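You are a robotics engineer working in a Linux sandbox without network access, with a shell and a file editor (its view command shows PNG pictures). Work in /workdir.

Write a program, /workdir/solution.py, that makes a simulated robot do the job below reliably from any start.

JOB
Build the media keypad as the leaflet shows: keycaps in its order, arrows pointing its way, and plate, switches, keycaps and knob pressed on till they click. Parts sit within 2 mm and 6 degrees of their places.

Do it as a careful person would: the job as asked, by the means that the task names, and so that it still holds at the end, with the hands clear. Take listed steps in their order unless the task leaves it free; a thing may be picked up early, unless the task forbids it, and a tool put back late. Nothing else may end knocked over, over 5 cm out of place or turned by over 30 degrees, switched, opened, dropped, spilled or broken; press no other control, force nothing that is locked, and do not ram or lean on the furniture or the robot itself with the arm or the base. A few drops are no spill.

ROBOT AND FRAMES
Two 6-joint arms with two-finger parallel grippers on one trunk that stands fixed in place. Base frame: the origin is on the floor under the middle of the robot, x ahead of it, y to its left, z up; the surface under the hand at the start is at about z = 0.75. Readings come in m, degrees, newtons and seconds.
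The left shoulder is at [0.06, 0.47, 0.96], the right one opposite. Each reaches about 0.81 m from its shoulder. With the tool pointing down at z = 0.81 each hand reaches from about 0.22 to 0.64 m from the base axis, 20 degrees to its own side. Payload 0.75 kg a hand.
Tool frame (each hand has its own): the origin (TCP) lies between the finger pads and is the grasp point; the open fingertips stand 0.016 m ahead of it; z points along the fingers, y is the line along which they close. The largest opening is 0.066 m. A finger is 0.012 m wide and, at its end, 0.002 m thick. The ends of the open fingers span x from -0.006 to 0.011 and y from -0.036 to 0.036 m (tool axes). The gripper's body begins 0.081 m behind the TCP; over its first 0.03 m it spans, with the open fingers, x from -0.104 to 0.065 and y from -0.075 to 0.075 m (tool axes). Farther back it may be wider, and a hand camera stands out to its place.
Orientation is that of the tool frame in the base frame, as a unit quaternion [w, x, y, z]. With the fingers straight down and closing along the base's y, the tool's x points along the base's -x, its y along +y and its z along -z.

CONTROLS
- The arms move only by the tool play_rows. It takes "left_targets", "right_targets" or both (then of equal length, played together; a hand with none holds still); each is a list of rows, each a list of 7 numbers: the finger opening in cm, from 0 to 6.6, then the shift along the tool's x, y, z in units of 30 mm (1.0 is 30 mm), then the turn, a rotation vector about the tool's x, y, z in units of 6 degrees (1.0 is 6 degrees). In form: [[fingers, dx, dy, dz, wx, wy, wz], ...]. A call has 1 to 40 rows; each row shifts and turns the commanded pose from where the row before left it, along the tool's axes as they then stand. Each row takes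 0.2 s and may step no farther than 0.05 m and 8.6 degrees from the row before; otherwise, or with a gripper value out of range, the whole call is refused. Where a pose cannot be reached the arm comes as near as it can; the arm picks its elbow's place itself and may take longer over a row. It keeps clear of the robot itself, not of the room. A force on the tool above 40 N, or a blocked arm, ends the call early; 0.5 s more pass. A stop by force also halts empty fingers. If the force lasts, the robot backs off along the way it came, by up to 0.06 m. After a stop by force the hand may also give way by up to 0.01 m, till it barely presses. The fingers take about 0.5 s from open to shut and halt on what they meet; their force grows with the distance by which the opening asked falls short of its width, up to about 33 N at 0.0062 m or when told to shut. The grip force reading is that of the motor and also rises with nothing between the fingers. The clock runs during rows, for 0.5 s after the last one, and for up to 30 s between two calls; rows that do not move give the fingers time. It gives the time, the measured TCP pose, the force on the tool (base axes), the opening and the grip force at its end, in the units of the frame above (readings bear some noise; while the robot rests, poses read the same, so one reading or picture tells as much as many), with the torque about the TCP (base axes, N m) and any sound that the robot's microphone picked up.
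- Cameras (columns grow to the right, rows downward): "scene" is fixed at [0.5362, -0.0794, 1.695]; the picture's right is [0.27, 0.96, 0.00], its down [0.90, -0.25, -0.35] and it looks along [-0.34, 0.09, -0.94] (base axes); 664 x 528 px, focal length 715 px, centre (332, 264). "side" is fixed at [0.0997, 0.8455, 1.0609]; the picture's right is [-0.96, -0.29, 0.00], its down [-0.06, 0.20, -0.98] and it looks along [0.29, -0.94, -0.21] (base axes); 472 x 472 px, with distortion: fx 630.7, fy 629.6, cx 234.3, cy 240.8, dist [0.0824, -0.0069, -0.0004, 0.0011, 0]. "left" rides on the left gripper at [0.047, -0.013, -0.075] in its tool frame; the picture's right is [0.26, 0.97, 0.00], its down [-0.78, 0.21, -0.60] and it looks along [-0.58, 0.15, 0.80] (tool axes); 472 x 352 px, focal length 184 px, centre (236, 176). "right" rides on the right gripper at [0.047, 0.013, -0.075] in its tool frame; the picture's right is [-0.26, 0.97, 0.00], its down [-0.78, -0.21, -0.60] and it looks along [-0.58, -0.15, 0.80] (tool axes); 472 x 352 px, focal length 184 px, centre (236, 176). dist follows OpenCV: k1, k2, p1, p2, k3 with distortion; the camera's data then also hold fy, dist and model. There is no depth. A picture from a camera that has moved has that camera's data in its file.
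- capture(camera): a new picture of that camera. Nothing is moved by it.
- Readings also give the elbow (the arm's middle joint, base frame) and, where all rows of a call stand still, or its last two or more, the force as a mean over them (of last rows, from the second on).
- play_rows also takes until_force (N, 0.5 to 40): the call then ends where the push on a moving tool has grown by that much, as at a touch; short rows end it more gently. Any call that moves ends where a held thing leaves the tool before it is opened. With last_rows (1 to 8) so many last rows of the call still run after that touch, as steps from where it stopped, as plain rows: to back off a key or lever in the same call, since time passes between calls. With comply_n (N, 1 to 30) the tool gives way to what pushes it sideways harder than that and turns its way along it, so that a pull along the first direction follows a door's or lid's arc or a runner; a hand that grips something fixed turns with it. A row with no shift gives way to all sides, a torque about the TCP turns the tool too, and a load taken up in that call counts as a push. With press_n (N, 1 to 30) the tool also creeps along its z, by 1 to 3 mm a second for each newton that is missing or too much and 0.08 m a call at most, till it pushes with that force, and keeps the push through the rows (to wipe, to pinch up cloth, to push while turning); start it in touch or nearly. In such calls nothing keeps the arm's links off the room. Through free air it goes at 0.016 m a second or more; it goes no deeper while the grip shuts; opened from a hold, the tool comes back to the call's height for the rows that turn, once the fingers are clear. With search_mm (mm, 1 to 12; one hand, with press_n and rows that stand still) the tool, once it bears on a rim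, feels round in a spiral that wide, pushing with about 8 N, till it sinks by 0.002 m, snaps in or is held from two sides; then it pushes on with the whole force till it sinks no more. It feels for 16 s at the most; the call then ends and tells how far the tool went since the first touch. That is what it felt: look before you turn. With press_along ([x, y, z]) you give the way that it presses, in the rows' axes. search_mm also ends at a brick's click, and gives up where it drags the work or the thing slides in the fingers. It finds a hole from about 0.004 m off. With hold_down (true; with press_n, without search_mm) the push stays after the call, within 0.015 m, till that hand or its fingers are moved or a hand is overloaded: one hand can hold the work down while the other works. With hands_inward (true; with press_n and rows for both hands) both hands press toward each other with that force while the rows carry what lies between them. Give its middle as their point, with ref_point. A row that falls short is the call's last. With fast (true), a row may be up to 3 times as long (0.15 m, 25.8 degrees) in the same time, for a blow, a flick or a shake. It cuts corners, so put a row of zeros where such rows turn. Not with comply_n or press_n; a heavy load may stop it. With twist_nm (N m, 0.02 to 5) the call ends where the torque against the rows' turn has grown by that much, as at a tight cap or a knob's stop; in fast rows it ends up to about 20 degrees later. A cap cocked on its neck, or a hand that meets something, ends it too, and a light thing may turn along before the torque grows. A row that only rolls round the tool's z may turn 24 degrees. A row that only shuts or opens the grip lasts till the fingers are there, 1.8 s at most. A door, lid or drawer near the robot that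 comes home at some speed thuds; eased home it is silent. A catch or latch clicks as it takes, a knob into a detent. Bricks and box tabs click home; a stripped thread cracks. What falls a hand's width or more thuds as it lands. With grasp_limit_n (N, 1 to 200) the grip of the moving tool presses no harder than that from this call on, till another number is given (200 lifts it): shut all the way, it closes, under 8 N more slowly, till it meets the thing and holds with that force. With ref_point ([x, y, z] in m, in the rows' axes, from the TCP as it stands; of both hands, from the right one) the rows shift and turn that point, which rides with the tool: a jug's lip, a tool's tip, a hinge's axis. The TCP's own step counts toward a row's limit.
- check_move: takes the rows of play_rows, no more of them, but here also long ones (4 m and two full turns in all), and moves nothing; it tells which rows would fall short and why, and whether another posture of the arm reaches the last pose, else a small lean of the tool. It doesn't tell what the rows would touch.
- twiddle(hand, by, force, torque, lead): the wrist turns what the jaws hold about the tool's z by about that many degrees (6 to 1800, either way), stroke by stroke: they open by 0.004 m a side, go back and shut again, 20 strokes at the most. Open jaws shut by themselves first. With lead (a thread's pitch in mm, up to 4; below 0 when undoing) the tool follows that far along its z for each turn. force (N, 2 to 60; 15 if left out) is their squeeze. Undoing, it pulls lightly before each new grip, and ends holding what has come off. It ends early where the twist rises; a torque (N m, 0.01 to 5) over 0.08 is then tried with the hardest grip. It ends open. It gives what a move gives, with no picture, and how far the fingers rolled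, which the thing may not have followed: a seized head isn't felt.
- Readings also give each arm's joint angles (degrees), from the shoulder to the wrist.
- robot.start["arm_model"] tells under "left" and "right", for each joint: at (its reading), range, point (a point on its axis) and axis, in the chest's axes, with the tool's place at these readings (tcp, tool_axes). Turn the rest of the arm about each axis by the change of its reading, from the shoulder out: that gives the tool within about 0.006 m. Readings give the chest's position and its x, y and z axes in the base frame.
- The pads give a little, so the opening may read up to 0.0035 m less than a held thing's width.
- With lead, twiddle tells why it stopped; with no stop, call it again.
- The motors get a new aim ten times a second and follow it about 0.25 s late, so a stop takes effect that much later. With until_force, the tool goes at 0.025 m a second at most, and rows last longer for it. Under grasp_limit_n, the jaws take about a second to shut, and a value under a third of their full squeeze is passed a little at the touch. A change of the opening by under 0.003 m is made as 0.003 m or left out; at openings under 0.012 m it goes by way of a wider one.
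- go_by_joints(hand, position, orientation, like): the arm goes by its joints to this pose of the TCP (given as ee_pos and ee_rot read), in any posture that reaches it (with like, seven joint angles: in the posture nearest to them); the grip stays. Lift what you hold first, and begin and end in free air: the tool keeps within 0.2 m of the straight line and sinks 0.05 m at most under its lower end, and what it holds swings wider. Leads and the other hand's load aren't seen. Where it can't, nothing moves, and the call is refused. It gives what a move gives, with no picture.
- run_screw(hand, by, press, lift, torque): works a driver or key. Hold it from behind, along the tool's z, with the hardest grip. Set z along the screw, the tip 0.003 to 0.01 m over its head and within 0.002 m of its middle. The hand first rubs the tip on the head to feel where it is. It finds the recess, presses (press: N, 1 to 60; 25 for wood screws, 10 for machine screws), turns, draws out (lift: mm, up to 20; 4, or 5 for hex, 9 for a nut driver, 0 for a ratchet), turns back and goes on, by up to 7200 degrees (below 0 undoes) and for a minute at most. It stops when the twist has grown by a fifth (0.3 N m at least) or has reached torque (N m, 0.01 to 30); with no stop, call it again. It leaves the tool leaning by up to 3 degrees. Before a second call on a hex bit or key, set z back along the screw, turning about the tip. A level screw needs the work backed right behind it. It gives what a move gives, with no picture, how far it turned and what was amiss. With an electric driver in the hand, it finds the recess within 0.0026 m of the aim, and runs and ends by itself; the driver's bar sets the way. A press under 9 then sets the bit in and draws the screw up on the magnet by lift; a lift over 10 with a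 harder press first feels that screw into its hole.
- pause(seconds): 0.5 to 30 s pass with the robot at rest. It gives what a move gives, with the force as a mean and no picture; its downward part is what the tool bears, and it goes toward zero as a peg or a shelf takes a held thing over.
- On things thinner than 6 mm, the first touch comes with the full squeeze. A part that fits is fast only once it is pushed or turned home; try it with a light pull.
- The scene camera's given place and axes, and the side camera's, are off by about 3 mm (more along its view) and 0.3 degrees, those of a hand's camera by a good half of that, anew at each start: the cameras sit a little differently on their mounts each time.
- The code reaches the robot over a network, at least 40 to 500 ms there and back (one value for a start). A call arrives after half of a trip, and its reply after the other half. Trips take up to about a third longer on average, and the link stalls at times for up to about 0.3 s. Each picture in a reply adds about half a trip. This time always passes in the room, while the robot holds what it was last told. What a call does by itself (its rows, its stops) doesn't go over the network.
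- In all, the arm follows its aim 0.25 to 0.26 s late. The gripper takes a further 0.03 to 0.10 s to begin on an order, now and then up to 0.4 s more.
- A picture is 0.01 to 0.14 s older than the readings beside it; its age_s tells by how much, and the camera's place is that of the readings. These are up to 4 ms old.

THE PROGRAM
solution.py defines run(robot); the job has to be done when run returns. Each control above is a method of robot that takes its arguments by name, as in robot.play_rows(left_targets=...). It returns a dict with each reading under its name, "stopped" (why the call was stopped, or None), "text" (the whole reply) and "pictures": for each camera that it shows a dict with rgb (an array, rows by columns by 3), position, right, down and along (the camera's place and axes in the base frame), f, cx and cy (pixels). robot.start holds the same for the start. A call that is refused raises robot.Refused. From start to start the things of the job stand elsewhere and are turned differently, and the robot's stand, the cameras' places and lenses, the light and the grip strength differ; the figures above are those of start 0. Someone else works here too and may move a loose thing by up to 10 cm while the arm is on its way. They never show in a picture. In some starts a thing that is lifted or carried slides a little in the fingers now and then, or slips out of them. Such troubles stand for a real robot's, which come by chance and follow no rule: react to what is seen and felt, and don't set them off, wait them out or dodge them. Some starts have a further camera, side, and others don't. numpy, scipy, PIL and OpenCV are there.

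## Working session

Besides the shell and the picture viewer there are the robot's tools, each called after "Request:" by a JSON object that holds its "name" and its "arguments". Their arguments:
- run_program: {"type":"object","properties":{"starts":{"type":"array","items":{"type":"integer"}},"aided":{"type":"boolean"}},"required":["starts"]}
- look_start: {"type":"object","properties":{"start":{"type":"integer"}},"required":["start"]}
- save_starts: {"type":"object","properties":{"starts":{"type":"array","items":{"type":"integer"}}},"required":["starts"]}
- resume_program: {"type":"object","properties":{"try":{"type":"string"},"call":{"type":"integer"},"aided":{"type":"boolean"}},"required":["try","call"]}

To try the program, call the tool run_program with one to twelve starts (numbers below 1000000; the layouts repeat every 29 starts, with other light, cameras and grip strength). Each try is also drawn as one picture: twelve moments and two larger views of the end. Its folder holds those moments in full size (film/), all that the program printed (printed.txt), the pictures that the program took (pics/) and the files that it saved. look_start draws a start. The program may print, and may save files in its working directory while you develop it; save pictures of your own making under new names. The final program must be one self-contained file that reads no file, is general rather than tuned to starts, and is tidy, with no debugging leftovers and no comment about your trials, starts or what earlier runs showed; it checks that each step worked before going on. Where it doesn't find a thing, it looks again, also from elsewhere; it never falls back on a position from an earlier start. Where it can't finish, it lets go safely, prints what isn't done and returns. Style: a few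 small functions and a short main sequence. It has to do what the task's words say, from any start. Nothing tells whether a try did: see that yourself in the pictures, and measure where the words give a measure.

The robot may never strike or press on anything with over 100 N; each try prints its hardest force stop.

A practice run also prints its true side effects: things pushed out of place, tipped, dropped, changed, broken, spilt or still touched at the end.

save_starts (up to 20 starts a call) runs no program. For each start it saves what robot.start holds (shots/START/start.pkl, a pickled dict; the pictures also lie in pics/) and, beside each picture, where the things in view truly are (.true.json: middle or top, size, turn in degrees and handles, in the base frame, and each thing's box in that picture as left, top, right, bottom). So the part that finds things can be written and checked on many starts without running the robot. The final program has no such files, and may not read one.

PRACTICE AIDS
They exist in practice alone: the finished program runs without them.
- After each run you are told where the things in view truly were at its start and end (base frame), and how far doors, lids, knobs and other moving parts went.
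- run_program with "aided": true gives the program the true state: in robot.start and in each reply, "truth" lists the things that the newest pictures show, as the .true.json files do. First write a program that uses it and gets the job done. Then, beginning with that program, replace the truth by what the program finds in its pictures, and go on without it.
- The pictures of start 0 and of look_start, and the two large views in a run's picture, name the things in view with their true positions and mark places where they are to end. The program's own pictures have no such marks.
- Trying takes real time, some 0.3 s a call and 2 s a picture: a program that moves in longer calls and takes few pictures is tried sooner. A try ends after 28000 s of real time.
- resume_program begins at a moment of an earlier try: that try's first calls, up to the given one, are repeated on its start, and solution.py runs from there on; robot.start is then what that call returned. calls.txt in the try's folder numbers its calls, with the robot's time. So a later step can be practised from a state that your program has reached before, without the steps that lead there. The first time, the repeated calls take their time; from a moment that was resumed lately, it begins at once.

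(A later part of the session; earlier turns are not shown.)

```bash
cd /workdir && wc -l src/*.py && cat src/a_base.py src/b_shapes.py src/c_view.py
```

```text
  118 src/a_base.py
  158 src/b_shapes.py
  135 src/c_view.py
  180 src/d_arm.py
   71 src/e_room.py
   81 src/f_bench.py
   24 src/g_cal.py
  142 src/h_parts.py
  140 src/i_bench.py
  139 src/j_plan.py
  166 src/k_handle.py
  257 src/l_build.py
 1611 total
import itertools
from contextlib import suppress
from dataclasses import dataclass, replace

import cv2
import numpy as np
from scipy.spatial.transform import Rotation

cv2.setNumThreads(1)

MM = 0.001
DEG = np.pi / 180
X, Y, Z = np.eye(3)
MAT_Z = 0.761
TABLE_Z = 0.750


class Trouble(Exception):
    """A step did not work."""


class Stopped(Trouble):
    """The robot ended a move early."""


class Declined(Trouble):
    """The robot did not begin a move."""


# ---------------------------------------------------------------- geometry

def unit(v):
    return v / (np.linalg.norm(v, axis=-1, keepdims=True) + 1e-12)


def turn(vector):
    """The 4x4 rotation (or a stack of them) for a rotation vector."""
    vector = np.asarray(vector, float)
    pose = np.tile(np.eye(4), vector.shape[:-1] + (1, 1))
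    pose[..., :3, :3] = Rotation.from_rotvec(vector.reshape(-1, 3)).as_matrix().reshape(vector.shape + (3,))
    return pose


def shift(vector):
    vector = np.asarray(vector, float)
    pose = np.tile(np.eye(4), vector.shape[:-1] + (1, 1))
    pose[..., :3, 3] = vector
    return pose


def about(axis, angle):
    return turn(np.multiply.outer(angle, axis))


QUARTER_TURNS = about(Z, np.arange(4) * np.pi / 2)
HALF_TURNS = QUARTER_TURNS[::2]


def flat(x, y, z, yaw):
    return shift([x, y, z]) @ about(Z, yaw)


def nudge(six):
    return shift(six[:3]) @ turn(six[3:])


def moved_to(pose, point):
    pose = np.array(pose)
    pose[..., :3, 3] = point
    return pose


def raised(pose, height):
    return shift(height * MM * Z) @ pose


def backed(pose, distance):
    return pose @ shift(-distance * MM * Z)


inv = np.linalg.inv


def rotate(pose, vectors):
    return vectors @ np.swapaxes(pose[..., :3, :3], -1, -2)


def carry(pose, points):
    points = np.asarray(points, float)
    return rotate(pose, points) + (pose[..., None, :3, 3] if points.ndim > 1 else pose[..., :3, 3])


def rotation_vector(pose):
    return Rotation.from_matrix(pose[..., :3, :3]).as_rotvec()


def yaw_of(pose):
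    return np.arctan2(pose[1, 0], pose[0, 0])


def tilt_of(pose):
    return np.arccos(np.clip(pose[..., 2, 2], -1, 1))


def wrap(angle, period=2 * np.pi):
    return (angle + period / 2) % period - period / 2


def gap(a, b):
    """Distance in the plane of the table."""
    return np.linalg.norm(np.asarray(a)[..., :2] - np.asarray(b)[..., :2], axis=-1)


def pointing_down(point, yaw, lean=0.0):
    """A tool pose; it leans about the line along which the fingers close."""
    return shift(point) @ about(Z, yaw) @ about(Y, np.pi + np.asarray(lean))


# ---------------------------------------------------------------- shapes (sizes in mm)

def oblong(length, width=None, x=0.0, y=0.0):
    return np.array([[-1, -1], [1, -1], [1, 1], [-1, 1]]) * [length / 2, (width or length) / 2] + [x, y]


def disc(diameter, x=0.0, y=0.0, corners=20):
    angles = np.arange(corners) * 2 * np.pi / corners
    return diameter / 2 * np.c_[np.cos(angles), np.sin(angles)] + [x, y]


def at_height(outline, z):
    return np.c_[outline, np.full(len(outline), z)] * MM


def edge(a, b, spacing, normal=Z, other=None, smooth=False):
    """Rows of point, direction, the normals of both faces, and whether it shows only as a contour."""
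    count = max(1, round(np.linalg.norm(b - a) / (spacing * MM)))
    points = a + np.outer((np.arange(count) + 1) / (count + 1), b - a)
    rest = np.r_[unit(b - a), normal, normal if other is None else other, smooth]
    return np.c_[points, np.tile(rest, (count, 1))]


def rim(outline, z, spacing=3, normal=Z):
    corners = at_height(outline, z)
    return np.vstack([edge(a, b, spacing, normal) for a, b in zip(corners, np.roll(corners, -1, 0))])


def solid(lower, z0, upper, z1, spacing=3, smooth=False):
    """The edges of a convex body between two outlines."""
    low, high = at_height(lower, z0), at_height(upper, z1)
    faces = unit(np.cross(np.roll(low, -1, 0) - low, high - low))
    return np.vstack([rows for i in range(len(low)) for rows in (
        edge(low[i - 1], low[i], spacing, faces[i - 1], -Z), edge(high[i - 1], high[i], spacing, faces[i - 1], Z),
        edge(low[i], high[i], spacing, faces[i - 1], faces[i], smooth))])


def finger_edges(side):
    """The outline of one open fingertip, as the hand camera sees it."""
    ends = np.array([(15.5, 50.4, -20), (8.3, 34.8, 15.7), (8.3, 33, 15.7), (-1.5, 33, 15.7), (-14.1, 36.4, -20)])
    ends = ends * [1, side, 1] * MM
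    return np.vstack([edge(ends[i], ends[i + 1], spacing, -Z) for i, spacing in ((0, 3), (2, 1.5), (3, 3))])


FINGER_EDGES = np.vstack([finger_edges(-1), finger_edges(1)])
MAT_EDGES = rim(oblong(582, 202), 0, 6)
RACK = oblong(190, 28, 165, -55)
STANDS = [oblong(5.4, 34, x, y) for x, y in ((-257, -45), (-133, -45), (-245, 45), (-145, 45))]
RACK_EDGES = np.vstack([rim(RACK, 6.2, 5)] + [rim(oblong(14.6, x=165 + 36 * i, y=-55), 6.2, 4) for i in range(-2, 3)])
KEY_X, KNOB_X = -16 + 19.05 * np.arange(-2, 3), 52
PIN_HOLES = [disc(4.3, x, corners=8) for x in (-73, 73)]
CASE_RIM = rim(oblong(159.5, 45.5), 13.4)
CASE_EDGES = np.vstack([CASE_RIM] + [rim(disc(5.3, x, y, 10), 19.2) for x in (-30, 30) for y in (-14, 14)])
CIRCUIT_EDGES = np.vstack([rim(outline, 1.6) for outline in [oblong(154.3, 40.2)] + PIN_HOLES]
                          + [rim(oblong(*size, x), 1.6, 2) for x in KEY_X for size in ((3.2, 2.6), (12.7, 12.7), (15.3, 15.3))]
                          + [solid(oblong(12, x=KNOB_X), 1.6, oblong(12, x=KNOB_X), 8, 2)])
PLATE_EDGES = np.vstack([rim(outline, 5, 2.5) for outline in [oblong(160.3, 46.3), disc(17.8, KNOB_X)] + PIN_HOLES
                         + [oblong(14.05, x=x) for x in KEY_X]])

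# Colours as (log red/green, log blue/green), measured from neutral grey.
MINT, WOOD, PLYWOOD = np.array([[-0.2, -0.06], [0.09, -0.24], [0.26, -0.42]])
HUES = dict(blue=(-0.45, 0.5), green=(-0.62, -0.5), yellow=(0.2, -0.95), red=(0.9, -0.05), orange=(0.68, -0.34))
PAINTS = list(HUES) + ["white", "black", "ground"]


def within(outline, points):
    sides, offsets = np.roll(outline, -1, 0) - outline, points[:, None, :2] - outline
    return (sides[:, 0] * offsets[..., 1] >= sides[:, 1] * offsets[..., 0]).all(1)


def face(outline, z, up, paint, marks=(), spacing=1.0):
    """Rows of point, normal times area and paint for a level face that bears marks (outline, paint)."""
    grid = np.stack(np.meshgrid(*[np.arange(-11.5, 12) * spacing] * 2), -1).reshape(-1, 2)
    grid = grid[within(outline, grid)]
    paints = np.full(len(grid), PAINTS.index(paint))
    for shape, ink in marks:
        paints[within(shape, grid)] = PAINTS.index(ink)
    return np.c_[at_height(grid, z), np.tile(up * Z * spacing ** 2, (len(grid), 1)), paints]


def walls(lower, z0, upper, z1, paint):
    """Rows like those of `face`, for the walls between two outlines."""
    low, high, rows = at_height(lower, z0), at_height(upper, z1), []
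    for i in range(len(low)):
        along, up = (low[i] - low[i - 1] + high[i] - high[i - 1]) / 2 / MM, (high[i] - low[i]) / MM
        counts = [int(np.linalg.norm(side) / 1.3) + 1 for side in (along, up)]
        for u, v in itertools.product(*[(np.arange(count) + 0.5) / count for count in counts]):
            point = (1 - v) * (u * low[i] + (1 - u) * low[i - 1]) + v * (u * high[i] + (1 - u) * high[i - 1])
            rows.append([*point, *np.cross(along, up) / np.prod(counts), PAINTS.index(paint)])
    return np.array(rows)


def arrow(back, tip, half):
    return np.array([[back, -half], [tip, 0], [back, half]])[::1 if tip > back else -1]


@dataclass(eq=False)
class Kind:
    """A kind of small part. Its frame lies in the middle of its underside, with x toward the knob's end."""
    name: str
    edges: np.ndarray
    skin: np.ndarray
    marked: np.ndarray      # the face that bears its mark
    aliases: np.ndarray     # the turns of it that only the mark tells apart
    corners: np.ndarray
    width: float
    middle: float           # the height of its middle
    rests: tuple            # the tilts at which it lies still
    turns: int              # in how many ways it fits its place
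    hold: float             # the height of the fingertips on it when it is fitted
    entry: float            # how far above its seat it meets the keypad
    seat: float             # the height of its seat over the underside of the case
    top: float              # the height of the face on which it may be pressed
    forces: tuple           # the pushes (N) with which to try it


PROPPED = 100               # the tilt of a keycap that stands on its side, which it does only against a wall


def keycap(colour, ink, symbol, turns):
    body = oblong(18.1), 0, oblong(15.6), 9
    top = face(body[2], 9, 1, colour, [(mark, ink) for mark in symbol])
    edges = [solid(*body, 1.5), rim(oblong(16), 0, 2.5, -Z), rim(disc(5.5, corners=8), 1, 1, -Z)]
    return Kind(colour + " keycap", np.vstack(edges + [rim(mark, 9, 1.5) for mark in symbol]),
                np.vstack([walls(*body, colour), face(body[0], 0, -1, colour), top]), top, QUARTER_TURNS[:4 // turns],
                np.vstack([at_height(*body[:2]), at_height(*body[2:])]), width=18, middle=4.5, rests=(0, PROPPED, 180),
                turns=turns, hold=2, entry=4.5, seat=31.1, top=9, forces=(14, 20, 26, 32, 38))


def key_switch():
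    base, lid, stem = (oblong(12.6), 0, oblong(14.6), 5), (oblong(15.6), 5.2, oblong(13.2), 11.7), (oblong(4), 11.7, oblong(4), 15)
    top = face(lid[2], 11.7, 1, "white", [(oblong(6.2), "orange")])
    edges = [solid(*lid, 1.5), rim(oblong(6.2), 11.8, 1.5), rim(base[0], 0, 1.5, -Z)]
    skin = [walls(*base, "black"), face(base[0], 0, -1, "black"), walls(*lid, "white"), walls(*stem, "orange"), top]
    corners = [at_height(*level) for level in (base[:2], lid[:2], lid[2:], (disc(4.2, corners=4), 15))]
    return Kind("switch", np.vstack(edges), np.vstack(skin), top, QUARTER_TURNS[:1], np.vstack(corners), width=15.6, middle=7,
                rests=(0, 73, 104, 146), turns=4, hold=7.8, entry=5, seat=20.6, top=12, forces=(12, 17, 22))


def knob():
    body = disc(22), 0, disc(22.1), 15.7
    underside = face(body[0], 0, -1, "yellow", [(disc(6.5), "black")], 1.5)
    skin = [walls(*body, "yellow"), face(body[2], 15.7, 1, "yellow", spacing=1.5), underside]
    return Kind("knob", np.vstack([solid(*body, 1.8, True), rim(disc(6.5, corners=10), 0, 1, -Z)]), np.vstack(skin), underside,
                np.array([np.eye(4), shift(15.7 * MM * Z) @ about(Y, np.pi)]),
                np.vstack([at_height(*body[:2]), at_height(*body[2:])]), width=22, middle=8, rests=(0, 90, 180),
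                turns=24, hold=4, entry=12, seat=26.6, top=15.7, forces=(14, 20, 26, 32, 38))


SWITCH, KNOB = key_switch(), knob()
KEYCAPS = [keycap("blue", "white", [arrow(5.2, 0, 4.3), arrow(0, -5.2, 4.3)], 1),
           keycap("green", "white", [arrow(-3.5, 4.7, 4.6)], 1),
           keycap("yellow", "black", [arrow(-5.2, 0, 4.3), arrow(0, 5.2, 4.3)], 1),
           keycap("white", "black", [oblong(7.2)], 4),
           keycap("red", "white", [disc(8)], 4)]
KINDS = [SWITCH, *KEYCAPS, KNOB]


# ---------------------------------------------------------------- pictures

def camera_pose(picture):
    axes = np.array([picture["right"], picture["down"], picture["along"]]).T
    return shift(picture["position"]) @ turn(Rotation.from_matrix(axes).as_rotvec())


class View:
    """A picture with its camera's pose; convex bodies in `blockers` (camera frame) hide parts of it."""

    def __init__(self, picture, pose=None, blockers=()):
        self.pose = camera_pose(picture) if pose is None else pose
        self.focal, self.centre = picture["f"], np.array([picture["cx"], picture["cy"]])
        self.image = cv2.GaussianBlur(picture["rgb"].astype(np.float32), (0, 0), 0.6)
        self.open = np.zeros(self.image.shape[:2], np.float32)
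        self.open[3:-3, 3:-3] = 1
        for corners in blockers:
            self.hide(corners)

    def hide(self, corners):
        hull = cv2.convexHull(self.pixels(corners).clip(-9000, 9000).astype(np.int32))
        cv2.fillConvexPoly(self.open, hull, 0)
        cv2.polylines(self.open, [hull], True, 0, 3)

    def pixels(self, points):
        return self.centre + self.focal * points[..., :2] / np.maximum(points[..., 2:], 4 * MM)

    def project(self, points):
        return self.pixels(carry(inv(self.pose), points))

    def hits(self, pixels, z):
        """Where the rays through these pixels meet the level z."""
        rays = rotate(self.pose, np.insert((pixels - self.centre) / self.focal, 2, 1, axis=-1))
        return self.pose[:3, 3] + rays * (z - self.pose[2, 3]) / np.minimum(rays[..., 2:], -0.01)


def sample(image, pixels):
    grid = pixels.reshape(-1, pixels.shape[-2], 2).astype(np.float32) - 0.5
    parts = [cv2.remap(image, grid[i:i + 30000], None, cv2.INTER_LINEAR) for i in range(0, len(grid), 30000)]
    return np.concatenate(parts).reshape(pixels.shape[:-1] + image.shape[2:])


def any_contrast(change):
    return np.linalg.norm(change, axis=-1)


def onto_mat(change):
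    return 3 * np.maximum(change @ [1, -1, 0], 0)


def seen_edges(view, edges, placed):
    """The edge points that face the camera and are not hidden, with their pixels and normals."""
    points = carry(placed, edges[:, :3])
    one, other = [(rotate(placed, edges[:, i:i + 3]) * unit(points)).sum(1) < -0.02 for i in (6, 9)]
    pixels = view.pixels(points)
    along = unit(view.pixels(points + 0.1 * MM * rotate(placed, edges[:, 3:6])) - pixels)
    keep = np.where(edges[:, 12] > 0, one ^ other, one | other) & (sample(view.open, pixels) > 0.99)
    keep = np.flatnonzero(keep)[np.unique(pixels[keep] // 2.5 @ [1, 1000], return_index=True)[1]]
    return edges[keep, :3], pixels[keep], along[keep] @ [[0, 1], [-1, 0]]


def clearness(change, level):
    return np.tanh(5 * change / (level.mean(-1) + 20))


def nearest_edges(view, pixels, normals, reach, contrast):
    """How far along each normal the picture has an edge, and how clear (0 to 1) that edge is."""
    steps = np.arange(-reach - 1, reach + 1.01, 0.5)
    line = pixels[:, None] + steps[:, None] * normals[:, None]
    side = 0.7 * (normals @ [[0, 1], [-1, 0]])[:, None]
    profile = (sample(view.image, line + side) + sample(view.image, line - side)) / 2
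    slope = contrast(profile[:, 2:] - profile[:, :-2])
    steps = steps[2:-2]
    before, here, after = slope[:, :-2], slope[:, 1:-1], slope[:, 2:]
    clear = clearness(here, profile[:, 2:-2]) * (here >= np.maximum(before, after))
    clear *= sample(view.open, line[:, 2:-2]) > 0.5
    best = np.arange(len(pixels)), np.argmax(clear * np.exp(-1.2 * (steps / reach) ** 2), 1)
    bend = np.minimum(before[best] - 2 * here[best] + after[best], -1e-6)
    return steps[best[1]] + np.clip((before[best] - after[best]) / bend, -1, 1) / 4, clear[best] ** 2


def align(sights, place, spread, reaches, start=None):
    """Finds the numbers x (near zero, within about `spread`) that lay model edges on picture edges.

    `sights` lists (view, edges); place(x) gives each one's model-to-camera transform.
    Returns x and the share of the visible edge points that found their edge.
    """
    spread = np.asarray(spread, float)
    x = np.zeros(len(spread)) if start is None else np.array(start)
    for reach in reaches:
        placed = np.array([place(x + step) for step in np.vstack([0 * x, np.diag(spread) * 1e-4])])
        rows = [np.zeros((0, len(x) + 2))]
        for i, (view, edges) in enumerate(sights):
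            points, pixels, normals = seen_edges(view, edges, placed[0, i])
            if len(points):
                contrast = onto_mat if edges is MAT_EDGES else any_contrast
                slopes = ((view.pixels(carry(placed[1:, i], points)) - pixels) * normals).sum(2).T / 1e-4
                rows.append(np.column_stack([slopes, *nearest_edges(view, pixels, normals, reach, contrast)]))
        rows = np.vstack(rows)
        slopes, offsets, clear, change = rows[:, :-2], rows[:, -2], rows[:, -1], 0 * x
        for _ in range(5):
            miss = offsets - slopes @ change
            weighted = slopes.T * clear / (1 + (miss / (0.25 * reach + 0.2)) ** 2) ** 2 / (0.25 * reach + 0.2) ** 2
            change = np.linalg.solve(weighted @ slopes + np.eye(len(x)), weighted @ offsets - x / spread)
        x = x + change * spread
    return x, (clear * np.exp(-(miss / 0.8) ** 2)).sum() / (len(miss) + 10)


def refine(views, edges, guess, spread, reaches=(8, 6, 4, 3, 2, 1.5), frame=None):
    """The pose near `guess` at which the edges fit the pictures; `spread` is in mm and degrees along `frame`."""
    frame = guess if frame is None else frame
    nudged = lambda x: frame @ nudge(x) @ inv(frame) @ guess
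    x, quality = align([(view, edges) for view in views], lambda x: [inv(view.pose) @ nudged(x) for view in views],
                       np.multiply(spread, [MM, MM, MM, DEG, DEG, DEG]), reaches)
    return nudged(x), quality


def locate(view, edges, guess, spread, frame=None):
    """Like `refine`, but from several starts along the frame's x and y, so that no edge is taken for its neighbour."""
    frame = guess if frame is None else frame
    steps = np.stack(np.meshgrid(*[np.arange(-2.5, 2.51, 0.5 / size) * size for size in spread[:2]], [0]), -1)[:, :, 0]
    poses = frame @ shift(steps * MM) @ inv(frame) @ guess
    points, _, normals = seen_edges(view, edges, inv(view.pose) @ guess)
    if len(points) < 10:
        return guess, 0
    pixels = view.project(carry(poses, points))
    one, other = sample(view.image, pixels + 0.8 * normals), sample(view.image, pixels - 0.8 * normals)
    scores = (clearness(any_contrast(one - other), (one + other) / 2) ** 2).mean(-1).astype(np.float32)
    starts = [poses[peak] for peak in sorted(peaks(scores, 2, 0), key=lambda peak: -scores[peak])[:4]]
    fits = [refine([view], edges, start, spread, (3, 2, 1.5), frame) for start in starts]
    fits.append(refine([view], edges, guess, spread, (6, 4, 3, 2, 1.5), frame))
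    way = lambda pose: (inv(frame) @ pose @ inv(guess) @ frame)[:2, 3] / MM / spread[:2]
    return max(fits, key=lambda fit: fit[1] - 0.01 * (way(fit[0]) ** 2).sum())
```

```bash
cd /workdir && cat src/d_arm.py src/e_room.py
```

```text
# ---------------------------------------------------------------- the arms

UPPER_ARM, FOREARM, HAND = np.array([0.0595, 0, 0.3]), 0.3, 0.1997
LOWEST = np.array([-170, -100, 28, -120, 14, -170]) * DEG
HIGHEST = np.array([170, 66, 170, 120, 122, 170]) * DEG
SAG = np.array([0, -0.95, -0.55, 0, 0, 0]) * DEG
FRICTION = np.array([0.28, 0.62, 0.36, 0.13, 0.1, 0.28]) * DEG
STIFFNESS = np.array([43, 265, 227, 10.4, 37.1, 10.4])
FINGERTIP = np.array([3.5, 0, 16]) * MM
ERROR_SPREAD = np.r_[np.array([1, 1, 1, 2.5, 2.5, 3]) * DEG, [2 * MM] * 3, [0.15 * DEG] * 3, 6 * MM, 6 * MM, 2 * MM]


def finger_corners(side, width):
    """The corners of one finger in the tool frame."""
    profile = [(-1.5, 0, 16), (8.5, 0, 16), (-1.5, 2.5, 16), (8.5, 2.5, 16), (-22, 5, -40), (31, 5, -36),
               (-20, 31, -42), (21, 28, -38), (-22, 5, -80), (24, 5, -80), (-22, 33, -80), (33, 33, -55)]
    return (np.array(profile) * MM + [0, width / 2, 0]) * [1, side, 1]


def rows_needed(poses):
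    """Into how many rows the way through these evenly spaced poses has to be split."""
    steps = inv(poses[:-1]) @ poses[1:]
    sizes = np.linalg.norm(steps[:, :3, 3], axis=1) / (45 * MM), np.linalg.norm(rotation_vector(steps), axis=1) / (8 * DEG)
    return int(np.max(sizes) * len(steps)) + 1


class Arm:
    """One arm. Its poses are true ones: the readings corrected by the errors that `calibrate` finds."""

    def __init__(self, robot, side):
        self.robot, self.side = robot, side
        model = robot.start["arm_model"][side]
        self.shoulder = np.add(model["point"][1], robot.start["chest position"])
        self.handed = np.sign(model["axis"][0][2])
        self.error = np.zeros(15)           # joint offsets, camera mount, shift against the board
        self.lead = np.array([SAG - FRICTION, SAG + FRICTION])      # of the aim, for joints that turn down and up
        self.read(robot.start)
        self.aim, self.grip, self.clicks = self.joints.copy(), self.width, 0
        self.part, self.held = None, None   # what is in the hand, and its pose in the tool frame
        self.mount = inv(self.forward(self.joints)) @ camera_pose(robot.start["pictures"][side])

    def forward(self, q):
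        a = np.moveaxis(q, -1, 0)
        return (shift(self.shoulder) @ about(Z, a[0]) @ about(Y, a[1]) @ shift(UPPER_ARM) @ about(Y, a[2])
                @ shift(FOREARM * Z) @ about(Z, a[3]) @ about(Y, a[4]) @ shift(HAND * Z) @ about(Z, a[5]))

    def inverse(self, pose):
        x, y, z = np.moveaxis(pose[..., :3, 3] - HAND * pose[..., :3, 2] - self.shoulder, -1, 0)
        upper, crank = np.linalg.norm(UPPER_ARM), np.arctan2(UPPER_ARM[0], UPPER_ARM[2])
        bend = np.arccos(np.clip((x * x + y * y + z * z - upper ** 2 - FOREARM ** 2) / (2 * upper * FOREARM), -1, 1))
        swing = np.arctan2(y, x)
        pitch = np.arctan2(np.hypot(x, y), z) - np.arctan2(FOREARM * np.sin(bend), upper + FOREARM * np.cos(bend))
        wrist = about(Y, -pitch - bend) @ about(Z, -swing) @ pose
        return np.stack([swing, pitch - crank, bend + crank, np.arctan2(wrist[..., 1, 2], wrist[..., 0, 2]),
                         tilt_of(wrist), np.arctan2(wrist[..., 2, 1], -wrist[..., 2, 0])], -1)

    def true_pose(self, q, error=None):
        error = self.error if error is None else error
        return shift(error[12:]) @ self.forward(q + error[:6])

    def true_mount(self, error=None):
        error = self.error if error is None else error
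        return shift(error[6:9]) @ self.mount @ turn(error[9:12])

    def joints_for(self, pose):
        return self.inverse(shift(-self.error[12:]) @ pose) - self.error[:6]

    def reaches(self, pose):
        q = self.joints_for(pose)
        return ((q > LOWEST) & (q < HIGHEST)).all(-1)

    @property
    def pose(self):
        return self.true_pose(self.joints)

    def read(self, reply):
        w, *xyz = reply[self.side + "_ee_rot"]
        self.joints = self.inverse(shift(reply[self.side + "_ee_pos"]) @ turn(Rotation.from_quat([*xyz, w]).as_rotvec()))
        self.width, self.force = reply[self.side + "_width"], np.array(reply[self.side + "_wrist_force"])
        self.reply = reply

    def snap(self):
        """A picture of the hand camera, and the joints at which it was taken."""
        picture = self.robot.capture(camera=self.side)["pictures"][self.side]
        return picture, self.joints

    def view(self, picture, q):
        fingers = [carry(inv(self.true_mount()), finger_corners(side, self.width)) for side in (-1, 1)]
        return View(picture, self.true_pose(q) @ self.true_mount(), fingers)

    def look(self):
        return self.view(*self.snap())

    def aim_for(self, q, sense=0):
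        """The aim that brings the joints to q against weight and friction, when they turn in this sense (-1 to 1)."""
        reach = gap(backed(self.forward(q), HAND / MM)[..., :3, 3], self.shoulder)
        load = 1 + np.multiply.outer((reach - 0.4) / 0.55, [0, 1, 1, 0, 0, 0])
        return q + load * (self.lead.mean(0) + sense * (self.lead[1] - self.lead[0]) / 2)

    def order(self, control, aim, **arguments):
        """Calls one of the robot's controls that leaves the joints with this aim."""
        try:
            reply = control(**arguments)
        except self.robot.Refused as refusal:
            raise Declined(f"the {self.side} arm refused a move: {refusal}")
        self.read(reply)
        self.clicks += any(sound in reply["text"] for sound in ("snap", "click"))
        self.aim = self.joints if reply["stopped"] else aim
        if reply["stopped"]:
            raise Stopped(f"the {self.side} arm was stopped: {reply['stopped']}")

    def swing(self, q):
        """Goes to these joint angles, all joints together."""
        aim = self.aim_for(q)
        pose, d = self.forward(aim), aim / DEG * [self.handed, 1, 1, self.handed, 1, self.handed]
        *xyz, w = Rotation.from_matrix(pose[:3, :3]).as_quat()
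        self.order(self.robot.go_by_joints, aim, hand=self.side, position=pose[:3, 3].tolist(), orientation=[w, *xyz],
                   like=[*d[:2], 0, *d[2:]])

    def play(self, aims):
        """Plays rows through these joint aims, with more rows between those that lie far apart."""
        path = [self.aim]
        for aim in aims:
            path += list(np.linspace(path[-1], aim, rows_needed(self.forward(np.linspace(path[-1], aim, 9))) + 1)[1:])
        for first in range(0, len(path) - 1, 40):
            poses = self.forward(np.array(path[first:first + 41]))
            steps = inv(poses[:-1]) @ poses[1:]
            rows = np.c_[np.full(len(steps), self.grip * 100), steps[:, :3, 3] / 0.03, rotation_vector(steps) / (6 * DEG)]
            self.order(self.robot.play_rows, path[first + len(steps)], **{self.side + "_targets": rows.tolist()})

    def slide(self, goal, step=15 * MM):
        """Goes straight to the goal."""
        start = self.pose
        swivel, way = rotation_vector(goal @ inv(start)), goal[:3, 3] - start[:3, 3]
        count = int(np.clip(np.ceil(max(np.linalg.norm(way) / step, np.linalg.norm(swivel) / (6 * DEG))), 1, 39))
        share = np.linspace(0, 1, count + 1)[:, None]
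        path = self.joints_for(moved_to(turn(share * swivel) @ start, start[:3, 3] + share * way))
        self.play(self.aim_for(path[1:], np.clip(np.diff(path, axis=0) * count / (0.1 * DEG), -1, 1)))

    def settle(self, goal, onward, within=0.7 * MM):
        """Comes to rest at the goal with each joint turning as it will on its way onward, and learns from each miss."""
        q = self.joints_for(goal)
        way = self.joints_for(moved_to(goal, goal[:3, 3] + 4.5 * MM * onward)) - q
        sense = np.sign(way + np.array([1, 0, 0, 1, 0, 1]) * 0.1 * DEG)
        back = q - 0.7 * way - sense * 0.25 * DEG
        for gain in (0.8, 0.6, 0.6, 0.6, 0.6):
            self.play([self.aim_for(back, -1.3 * sense)] * 2 + list(self.aim_for(np.linspace(back, q, 4)[1:], sense)))
            self.lead += gain * np.clip(q - self.joints, -DEG, DEG) * np.where([sense < 0, sense > 0], 1, 0.3)
            if np.linalg.norm((goal - self.pose)[:3, 3] * [1, 1, 0.6]) < within:
                break

    def push(self, rest, force, rows=4):
        """Aims the soft joints past `rest` so that the fingertips press straight down with this force."""
        tips = carry(self.true_pose(rest + np.vstack([np.zeros(6), np.eye(6) * 1e-4])), FINGERTIP)
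        aim = self.aim_for(rest) - force * (tips[1:, 2] - tips[0, 2]) / 1e-4 / STIFFNESS
        self.play(np.linspace(self.aim, aim, rows + 1)[1:])

    def set_grip(self, width):
        self.grip = width
        self.play([self.aim])

    def holds(self):
        return self.part is not None and self.part.width - 3.6 < self.width / MM < self.part.width + 1.5

    def check_hold(self):
        if not self.holds():
            raise Trouble(f"the {self.part.name} is not in the {self.side} hand as it should be")

    def take(self, part, pose):
        """Shuts the fingers on the part that lies at this pose; they centre it between them."""
        self.set_grip(0)
        held = inv(self.pose) @ pose
        self.part, self.held = part, shift(-carry(held, part.corners.mean(0)) * Y) @ held
        self.check_hold()

    def release(self):
        part, self.part = self.part, None
        self.set_grip((part.width + 11) * MM)


# ---------------------------------------------------------------- keeping clear of things

MARGINS = np.array([-2, 0, 1, 2, 3, 5, 8, 12])
LEAFLET_LEAN = 27 * DEG


def along_outline(outline, spacing):
    return np.vstack([np.linspace(a, b, int(np.linalg.norm(b - a) / spacing) + 1, endpoint=False)
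                      for a, b in zip(outline, np.roll(outline, -1, 0))])


def hand_points(width):
    """Points all over a hand whose fingers stand `width` apart; those of its body lie a little outside it."""
    layers = []
    for z in (16, 12, 8, 4, 0, -7, -14, -22, -31, -40, -60):
        back, front, thick = [np.interp(z, (-40, -20, 16), sizes) for sizes in ((-22, -14, -1.5), (31, 16, 8.5), (31, 18, 2))]
        layers += [(oblong(front - back, thick, (front + back) / 2, side * (width / MM + thick) / 2), z, 9 - z / 2)
                   for side in (-1, 1)]
    for outline, levels in ((oblong(58, 158), (-77, -102)), (oblong(28, 56, 55), (-66, -92)),
                            (oblong(60, 70, -78), (-91, -138)), (disc(100, corners=12), (-130, -170, -220))):
        layers += [(outline, z, 16) for z in levels]
    return np.vstack([at_height(along_outline(outline, max(spacing, 5)), z) for outline, z, spacing in layers])


class Relief:
    """How high things stand around the board, with their outlines widened by each of MARGINS (mm)."""

    ORIGIN = np.array([450, 600])

    def __init__(self, board, leaflet, blocks):
        self.to_board = inv(board)
        x, y = np.meshgrid(np.arange(-450, 600) * MM, np.arange(-600, 400) * MM)
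        (ax, ay, _, a), (bx, by, _, b) = (inv(leaflet) @ board)[:2]
        behind, beside = bx * x + by * y + b, abs(ax * x + ay * y + a)
        height = (TABLE_Z + (beside < 0.215) * np.clip(behind / np.tan(LEAFLET_LEAN), 0, 0.27)).astype(np.float32)
        for pose, outline, top in blocks:
            cover = np.zeros(height.shape, np.uint8)
            cv2.fillConvexPoly(cover, self.cells(carry(pose, at_height(outline, 0))), 1)
            np.maximum(height, pose[2, 3] + top * MM, out=height, where=cover > 0)
        self.heights = {margin: (cv2.dilate if margin > 0 else cv2.erode)(height, cv2.getStructuringElement(
            cv2.MORPH_ELLIPSE if margin < 5 else cv2.MORPH_RECT, (2 * abs(margin) + 1,) * 2)) for margin in MARGINS}

    def cells(self, points):
        return (carry(self.to_board, points)[..., :2] / MM + self.ORIGIN + 0.5).astype(np.int32)

    def tops(self, points, margins):
        column, row = np.moveaxis(self.cells(points).clip(0, [1049, 999]), -1, 0)
        return [self.heights[margin].take(row * 1050 + column) for margin in margins]

    def room(self, points):
        """The widest margin that each set of points keeps, or -9 where it runs into something."""
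        return np.r_[-9, MARGINS][sum((points[..., 2] > top).all(-1) for top in self.tops(points, MARGINS))]


def travel(arm, goal, relief):
    """Takes the hand and what it holds to the goal, as low as is safe."""
    points, routes = hand_points(arm.grip), []
    if arm.part:
        points = np.vstack([hand_points(arm.width), carry(arm.held, arm.part.corners)])
    for rise, pull in ((0, 0), (15, 0), (35, 0), (35, 40), (70, 20), (70, 90), (120, 60), (120, 150)):
        lifted = [shift(rise * MM * Z + pull * MM * unit(arm.shoulder - pose[:3, 3])) @ pose for pose in (arm.pose, goal)]
        stops = np.clip([arm.joints, *arm.joints_for(np.array(lifted + [goal]))], LOWEST, HIGHEST)
        path = np.vstack([np.linspace(a, b, count) for a, b, count in zip(stops, stops[1:], (5, 30, 5))])
        rooms = [relief.room(carry(arm.true_pose(path), points) - sag * MM * Z) for sag in (2, 12)]
        routes.append((np.sum((12 - np.array(rooms)) ** 2 * [[4], [1]]) + rise + pull, rise, stops))
    _, rise, stops = min(routes, key=lambda route: route[0])
    arm.play(arm.aim_for(stops[1 if rise else 3:]))
    with suppress(Declined):
        arm.swing(stops[-1])            # rows add up small errors, and this clears them
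```

```bash
cd /workdir && cat exp/trace.py; cat tools/build.py; ls exp tools
```

```text
import pickle, sys, time, traceback, functools
np.set_printoptions(precision=2, suppress=True, linewidth=200)
OUT = open('out.txt', 'w', buffering=1); DEPTH = [0]; PICS = []; MOVES = []; STATE = {}
def say(*a): print(' ' * DEPTH[0], *a, file=OUT)
def fmt(T): return '[%s]' % ' '.join('%.1f' % v for v in np.r_[T[:3, 3] / MM, rotation_vector(T) / DEG])
def brief(v):
    if isinstance(v, (Kind, Big)): return v.name
    if isinstance(v, Arm): return v.side
    if isinstance(v, Thing): return 'Thing(%s %s%s)' % (v.kind and v.kind.name, (v.point / MM).round(), '' if v.pose is None else ' T%d' % (tilt_of(v.pose) / DEG))
    if isinstance(v, np.ndarray): return fmt(v) if v.shape == (4, 4) else str(v.shape)
    if isinstance(v, float): return '%.3f' % v
    if isinstance(v, tuple): return ' '.join(map(brief, v))
    return '' if isinstance(v, (Bench, View, Relief, list)) else str(v)
class Spy:
    def __init__(s, robot): s.r = robot; s.n = 0; s.t = 0; s.truth = None; s.start = robot.start; s.Refused = robot.Refused
    def __getattr__(s, name):
        def call(**k):
            r = getattr(s.r, name)(**k); s.n += 1; s.t = r.get('time', s.t)
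            if name == 'capture': s.truth = r.get('truth'); s.pic = r['pictures'][k['camera']]
            odd = [l for l in r['text'].split('\n') if 'heard' in l or 'short' in l]
            if odd or r.get('stopped'): say('!!', s.n, odd, r.get('stopped'), r.get('left_wrist_force'))
            return r
        return call
def traced(name, owner=None):
    f = getattr(owner, name) if owner else globals()[name]
    @functools.wraps(f)
    def g(*a, **k):
        say('>', name, '#%d t%.0f' % (SPY.n, SPY.t), brief(tuple(x for x in a if not isinstance(x, np.ndarray)))); DEPTH[0] += 1; STATE['tag'] = name
        if name in CHECKPOINTS: checkpoint(a[0])
        try: r = f(*a, **k)
        except Trouble as e:
            if not hasattr(e, 'said'): say('TROUBLE', e); print('#%d' % SPY.n, e); e.said = 1
            raise
        finally: DEPTH[0] -= 1
        if r is not None: say('<', name, brief(r))
        elif name == 'inspect': say('<', brief(a[1]), a[1] in a[0].loose)
        return r
    setattr(owner, name, g) if owner else globals().__setitem__(name, g)
CHECKPOINTS = ('fit_small', 'fit_plate', 'fit_circuit_board')
def checkpoint(b):
    idx = lambda k: KINDS.index(k) if k else None
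    pickle.dump(dict(arms=[{k: v for k, v in vars(a).items() if k not in ('robot', 'part')} for a in b.arms], board=b.board, leaflet=b.leaflet,
        parts=[vars(p) for p in (b.circuit, b.plate, b.case)], big=[p.name for p in b.big], loose=[(t.point, t.paints, idx(t.kind), t.pose) for t in b.loose]), open('ck%d.pkl' % SPY.n, 'wb'))
def restore(robot, name):
    S = pickle.load(open('/workdir/runs/' + name, 'rb')); b = Bench.__new__(Bench); b.robot = robot
    b.arms = b.left, b.right = Arm.__new__(Arm), Arm.__new__(Arm)
    for a, d in zip(b.arms, S['arms']): vars(a).update(d); a.robot = robot; a.part = None; a.read(robot.start)
    b.board, b.leaflet = S['board'], S['leaflet']; parts = b.circuit, b.plate, b.case = [Big(**d) for d in S['parts']]; b.big = [p for p in parts if p.name in S['big']]
    b.loose = [Thing(p, q, None if k is None else KINDS[k], T) for p, q, k, T in S['loose']]
    return b
for n in 'inspect look_over_table pick_up set_down choose_grasp measure_big move_big press_on lower place_case fit_circuit_board fit_plate insert fit_small calibrate recover'.split():
    if n in globals(): traced(n)
traced('survey', Bench)
locate_ = locate
def locate(view, edges, guess, spread, frame=None):
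    pose, q = locate_(view, edges, guess, spread, frame); who = sys._getframe(1).f_code.co_name
    say(who, 'pic%d q%.2f' % (len(PICS) - 1, q), fmt(inv(guess) @ pose)); PICS[-1][6].append((edges, guess, pose))
    return pose, q
readings_ = readings
def readings(views, *a):
    r = readings_(views, *a); say('pic%d' % (len(PICS) - 1), ' | '.join('%s %.2f T%d' % (k.name[:6], s, tilt_of(p) / DEG) for s, k, p in r[:5]))
    if r: PICS[-1][6].append((r[0][1].edges, r[0][2], r[0][2]))
    return r
look_ = Arm.look
def look(a):
    v = look_(a); PICS.append((STATE.get('tag'), SPY.pic, v.pose, a.pose, a.width, SPY.truth, [], a.side)); return v
Arm.look = look
slide_ = Arm.slide
def slide(a, goal, step=15 * MM, touching=False, **k):
    before, aim0, lead = a.joints, a.aim, a.lead.copy(); slide_(a, goal, step, touching, **k); MOVES.append((a.side, SPY.n, STATE['tag'], touching, before, aim0, a.joints_for(goal), a.aim, a.joints, lead, a.force, a.width))
    if touching and step < 5 * MM: say('slide', fmt(inv(goal) @ a.pose), 'F', a.force)
Arm.slide = slide
settle_ = Arm.settle
def settle(a, goal, *r):
    n = SPY.n; settle_(a, goal, *r); say('settle', SPY.n - n, fmt(inv(goal) @ a.pose))
Arm.settle = settle
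push_ = Arm.push
def push(a, rest, force, rows=4):
    push_(a, rest, force, rows); say('push', force, fmt(inv(a.true_pose(rest)) @ a.pose), 'F', a.force)
Arm.push = push
grip_ = Arm.set_grip
def set_grip(a, width, **k):
    grip_(a, width, **k)
    if width == 0: say('width', a.width)
Arm.set_grip = set_grip
main_ = run
def run(robot):
    global SPY
    SPY = Spy(robot)
    try: globals().get('main', main_)(SPY)
    except Trouble as e: print('GAVE UP', e)
    except Exception: say(traceback.format_exc()); print(traceback.format_exc().strip().split('\n')[-1])
    say('end #%d t%.0f cpu %.0f pics %d' % (SPY.n, SPY.t, time.process_time(), len(PICS)))
    pickle.dump(PICS, open('pics.pkl', 'wb')); pickle.dump(MOVES, open('moves.pkl', 'wb'))
import sys,glob
src=''.join(open(f).read() for f in sorted(glob.glob('/workdir/src/*.py')))
open('/workdir/tools/lib.py','w').write(src)
if len(sys.argv)>1 and sys.argv[1]!='-':
    src+='\n\n'+''.join(open(f).read()+'\n' for f in sys.argv[1:])
open('/workdir/solution.py','w').write(src)
exp:
c1.py
common.py
e1.py
e10.py
e11.py
e12.py
e13.py
e14.py
e15.py
e16.py
e17.py
e18.py
e2.py
e3.py
e4.py
e5.py
e6.py
e7.py
e8.py
e9.py
trace.py

tools:
__pycache__
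build.py
cam.py
crop.py
dev1.py
dev2.py
dev3.py
ds.py
dv.py
edge.py
ins.py
kin.py
last.sh
lib.py
mont.py
pics.py
sc.py
scenes.py
t_awk.py
t_big.py
t_body.py
t_cal.py
t_close.py
t_col.py
t_fail.py
t_fing.py
t_geo.py
t_geo2.py
t_grav.py
t_held.py
t_loc.py
t_low.py
t_mv.py
t_mv2.py
t_mv3.py
t_mv4.py
t_mv5.py
t_noise.py
t_one.py
t_over.py
t_over2.py
t_pcb.py
t_ph.py
t_plan.py
t_rank.py
t_rec.py
t_res.py
t_set.py
t_sh.py
t_st.py
t_st2.py
t_stand.py
t_sur.py
t_sur2.py
t_sym.py
t_tab.py
t_tau.py
t_x.py
truth.py
```

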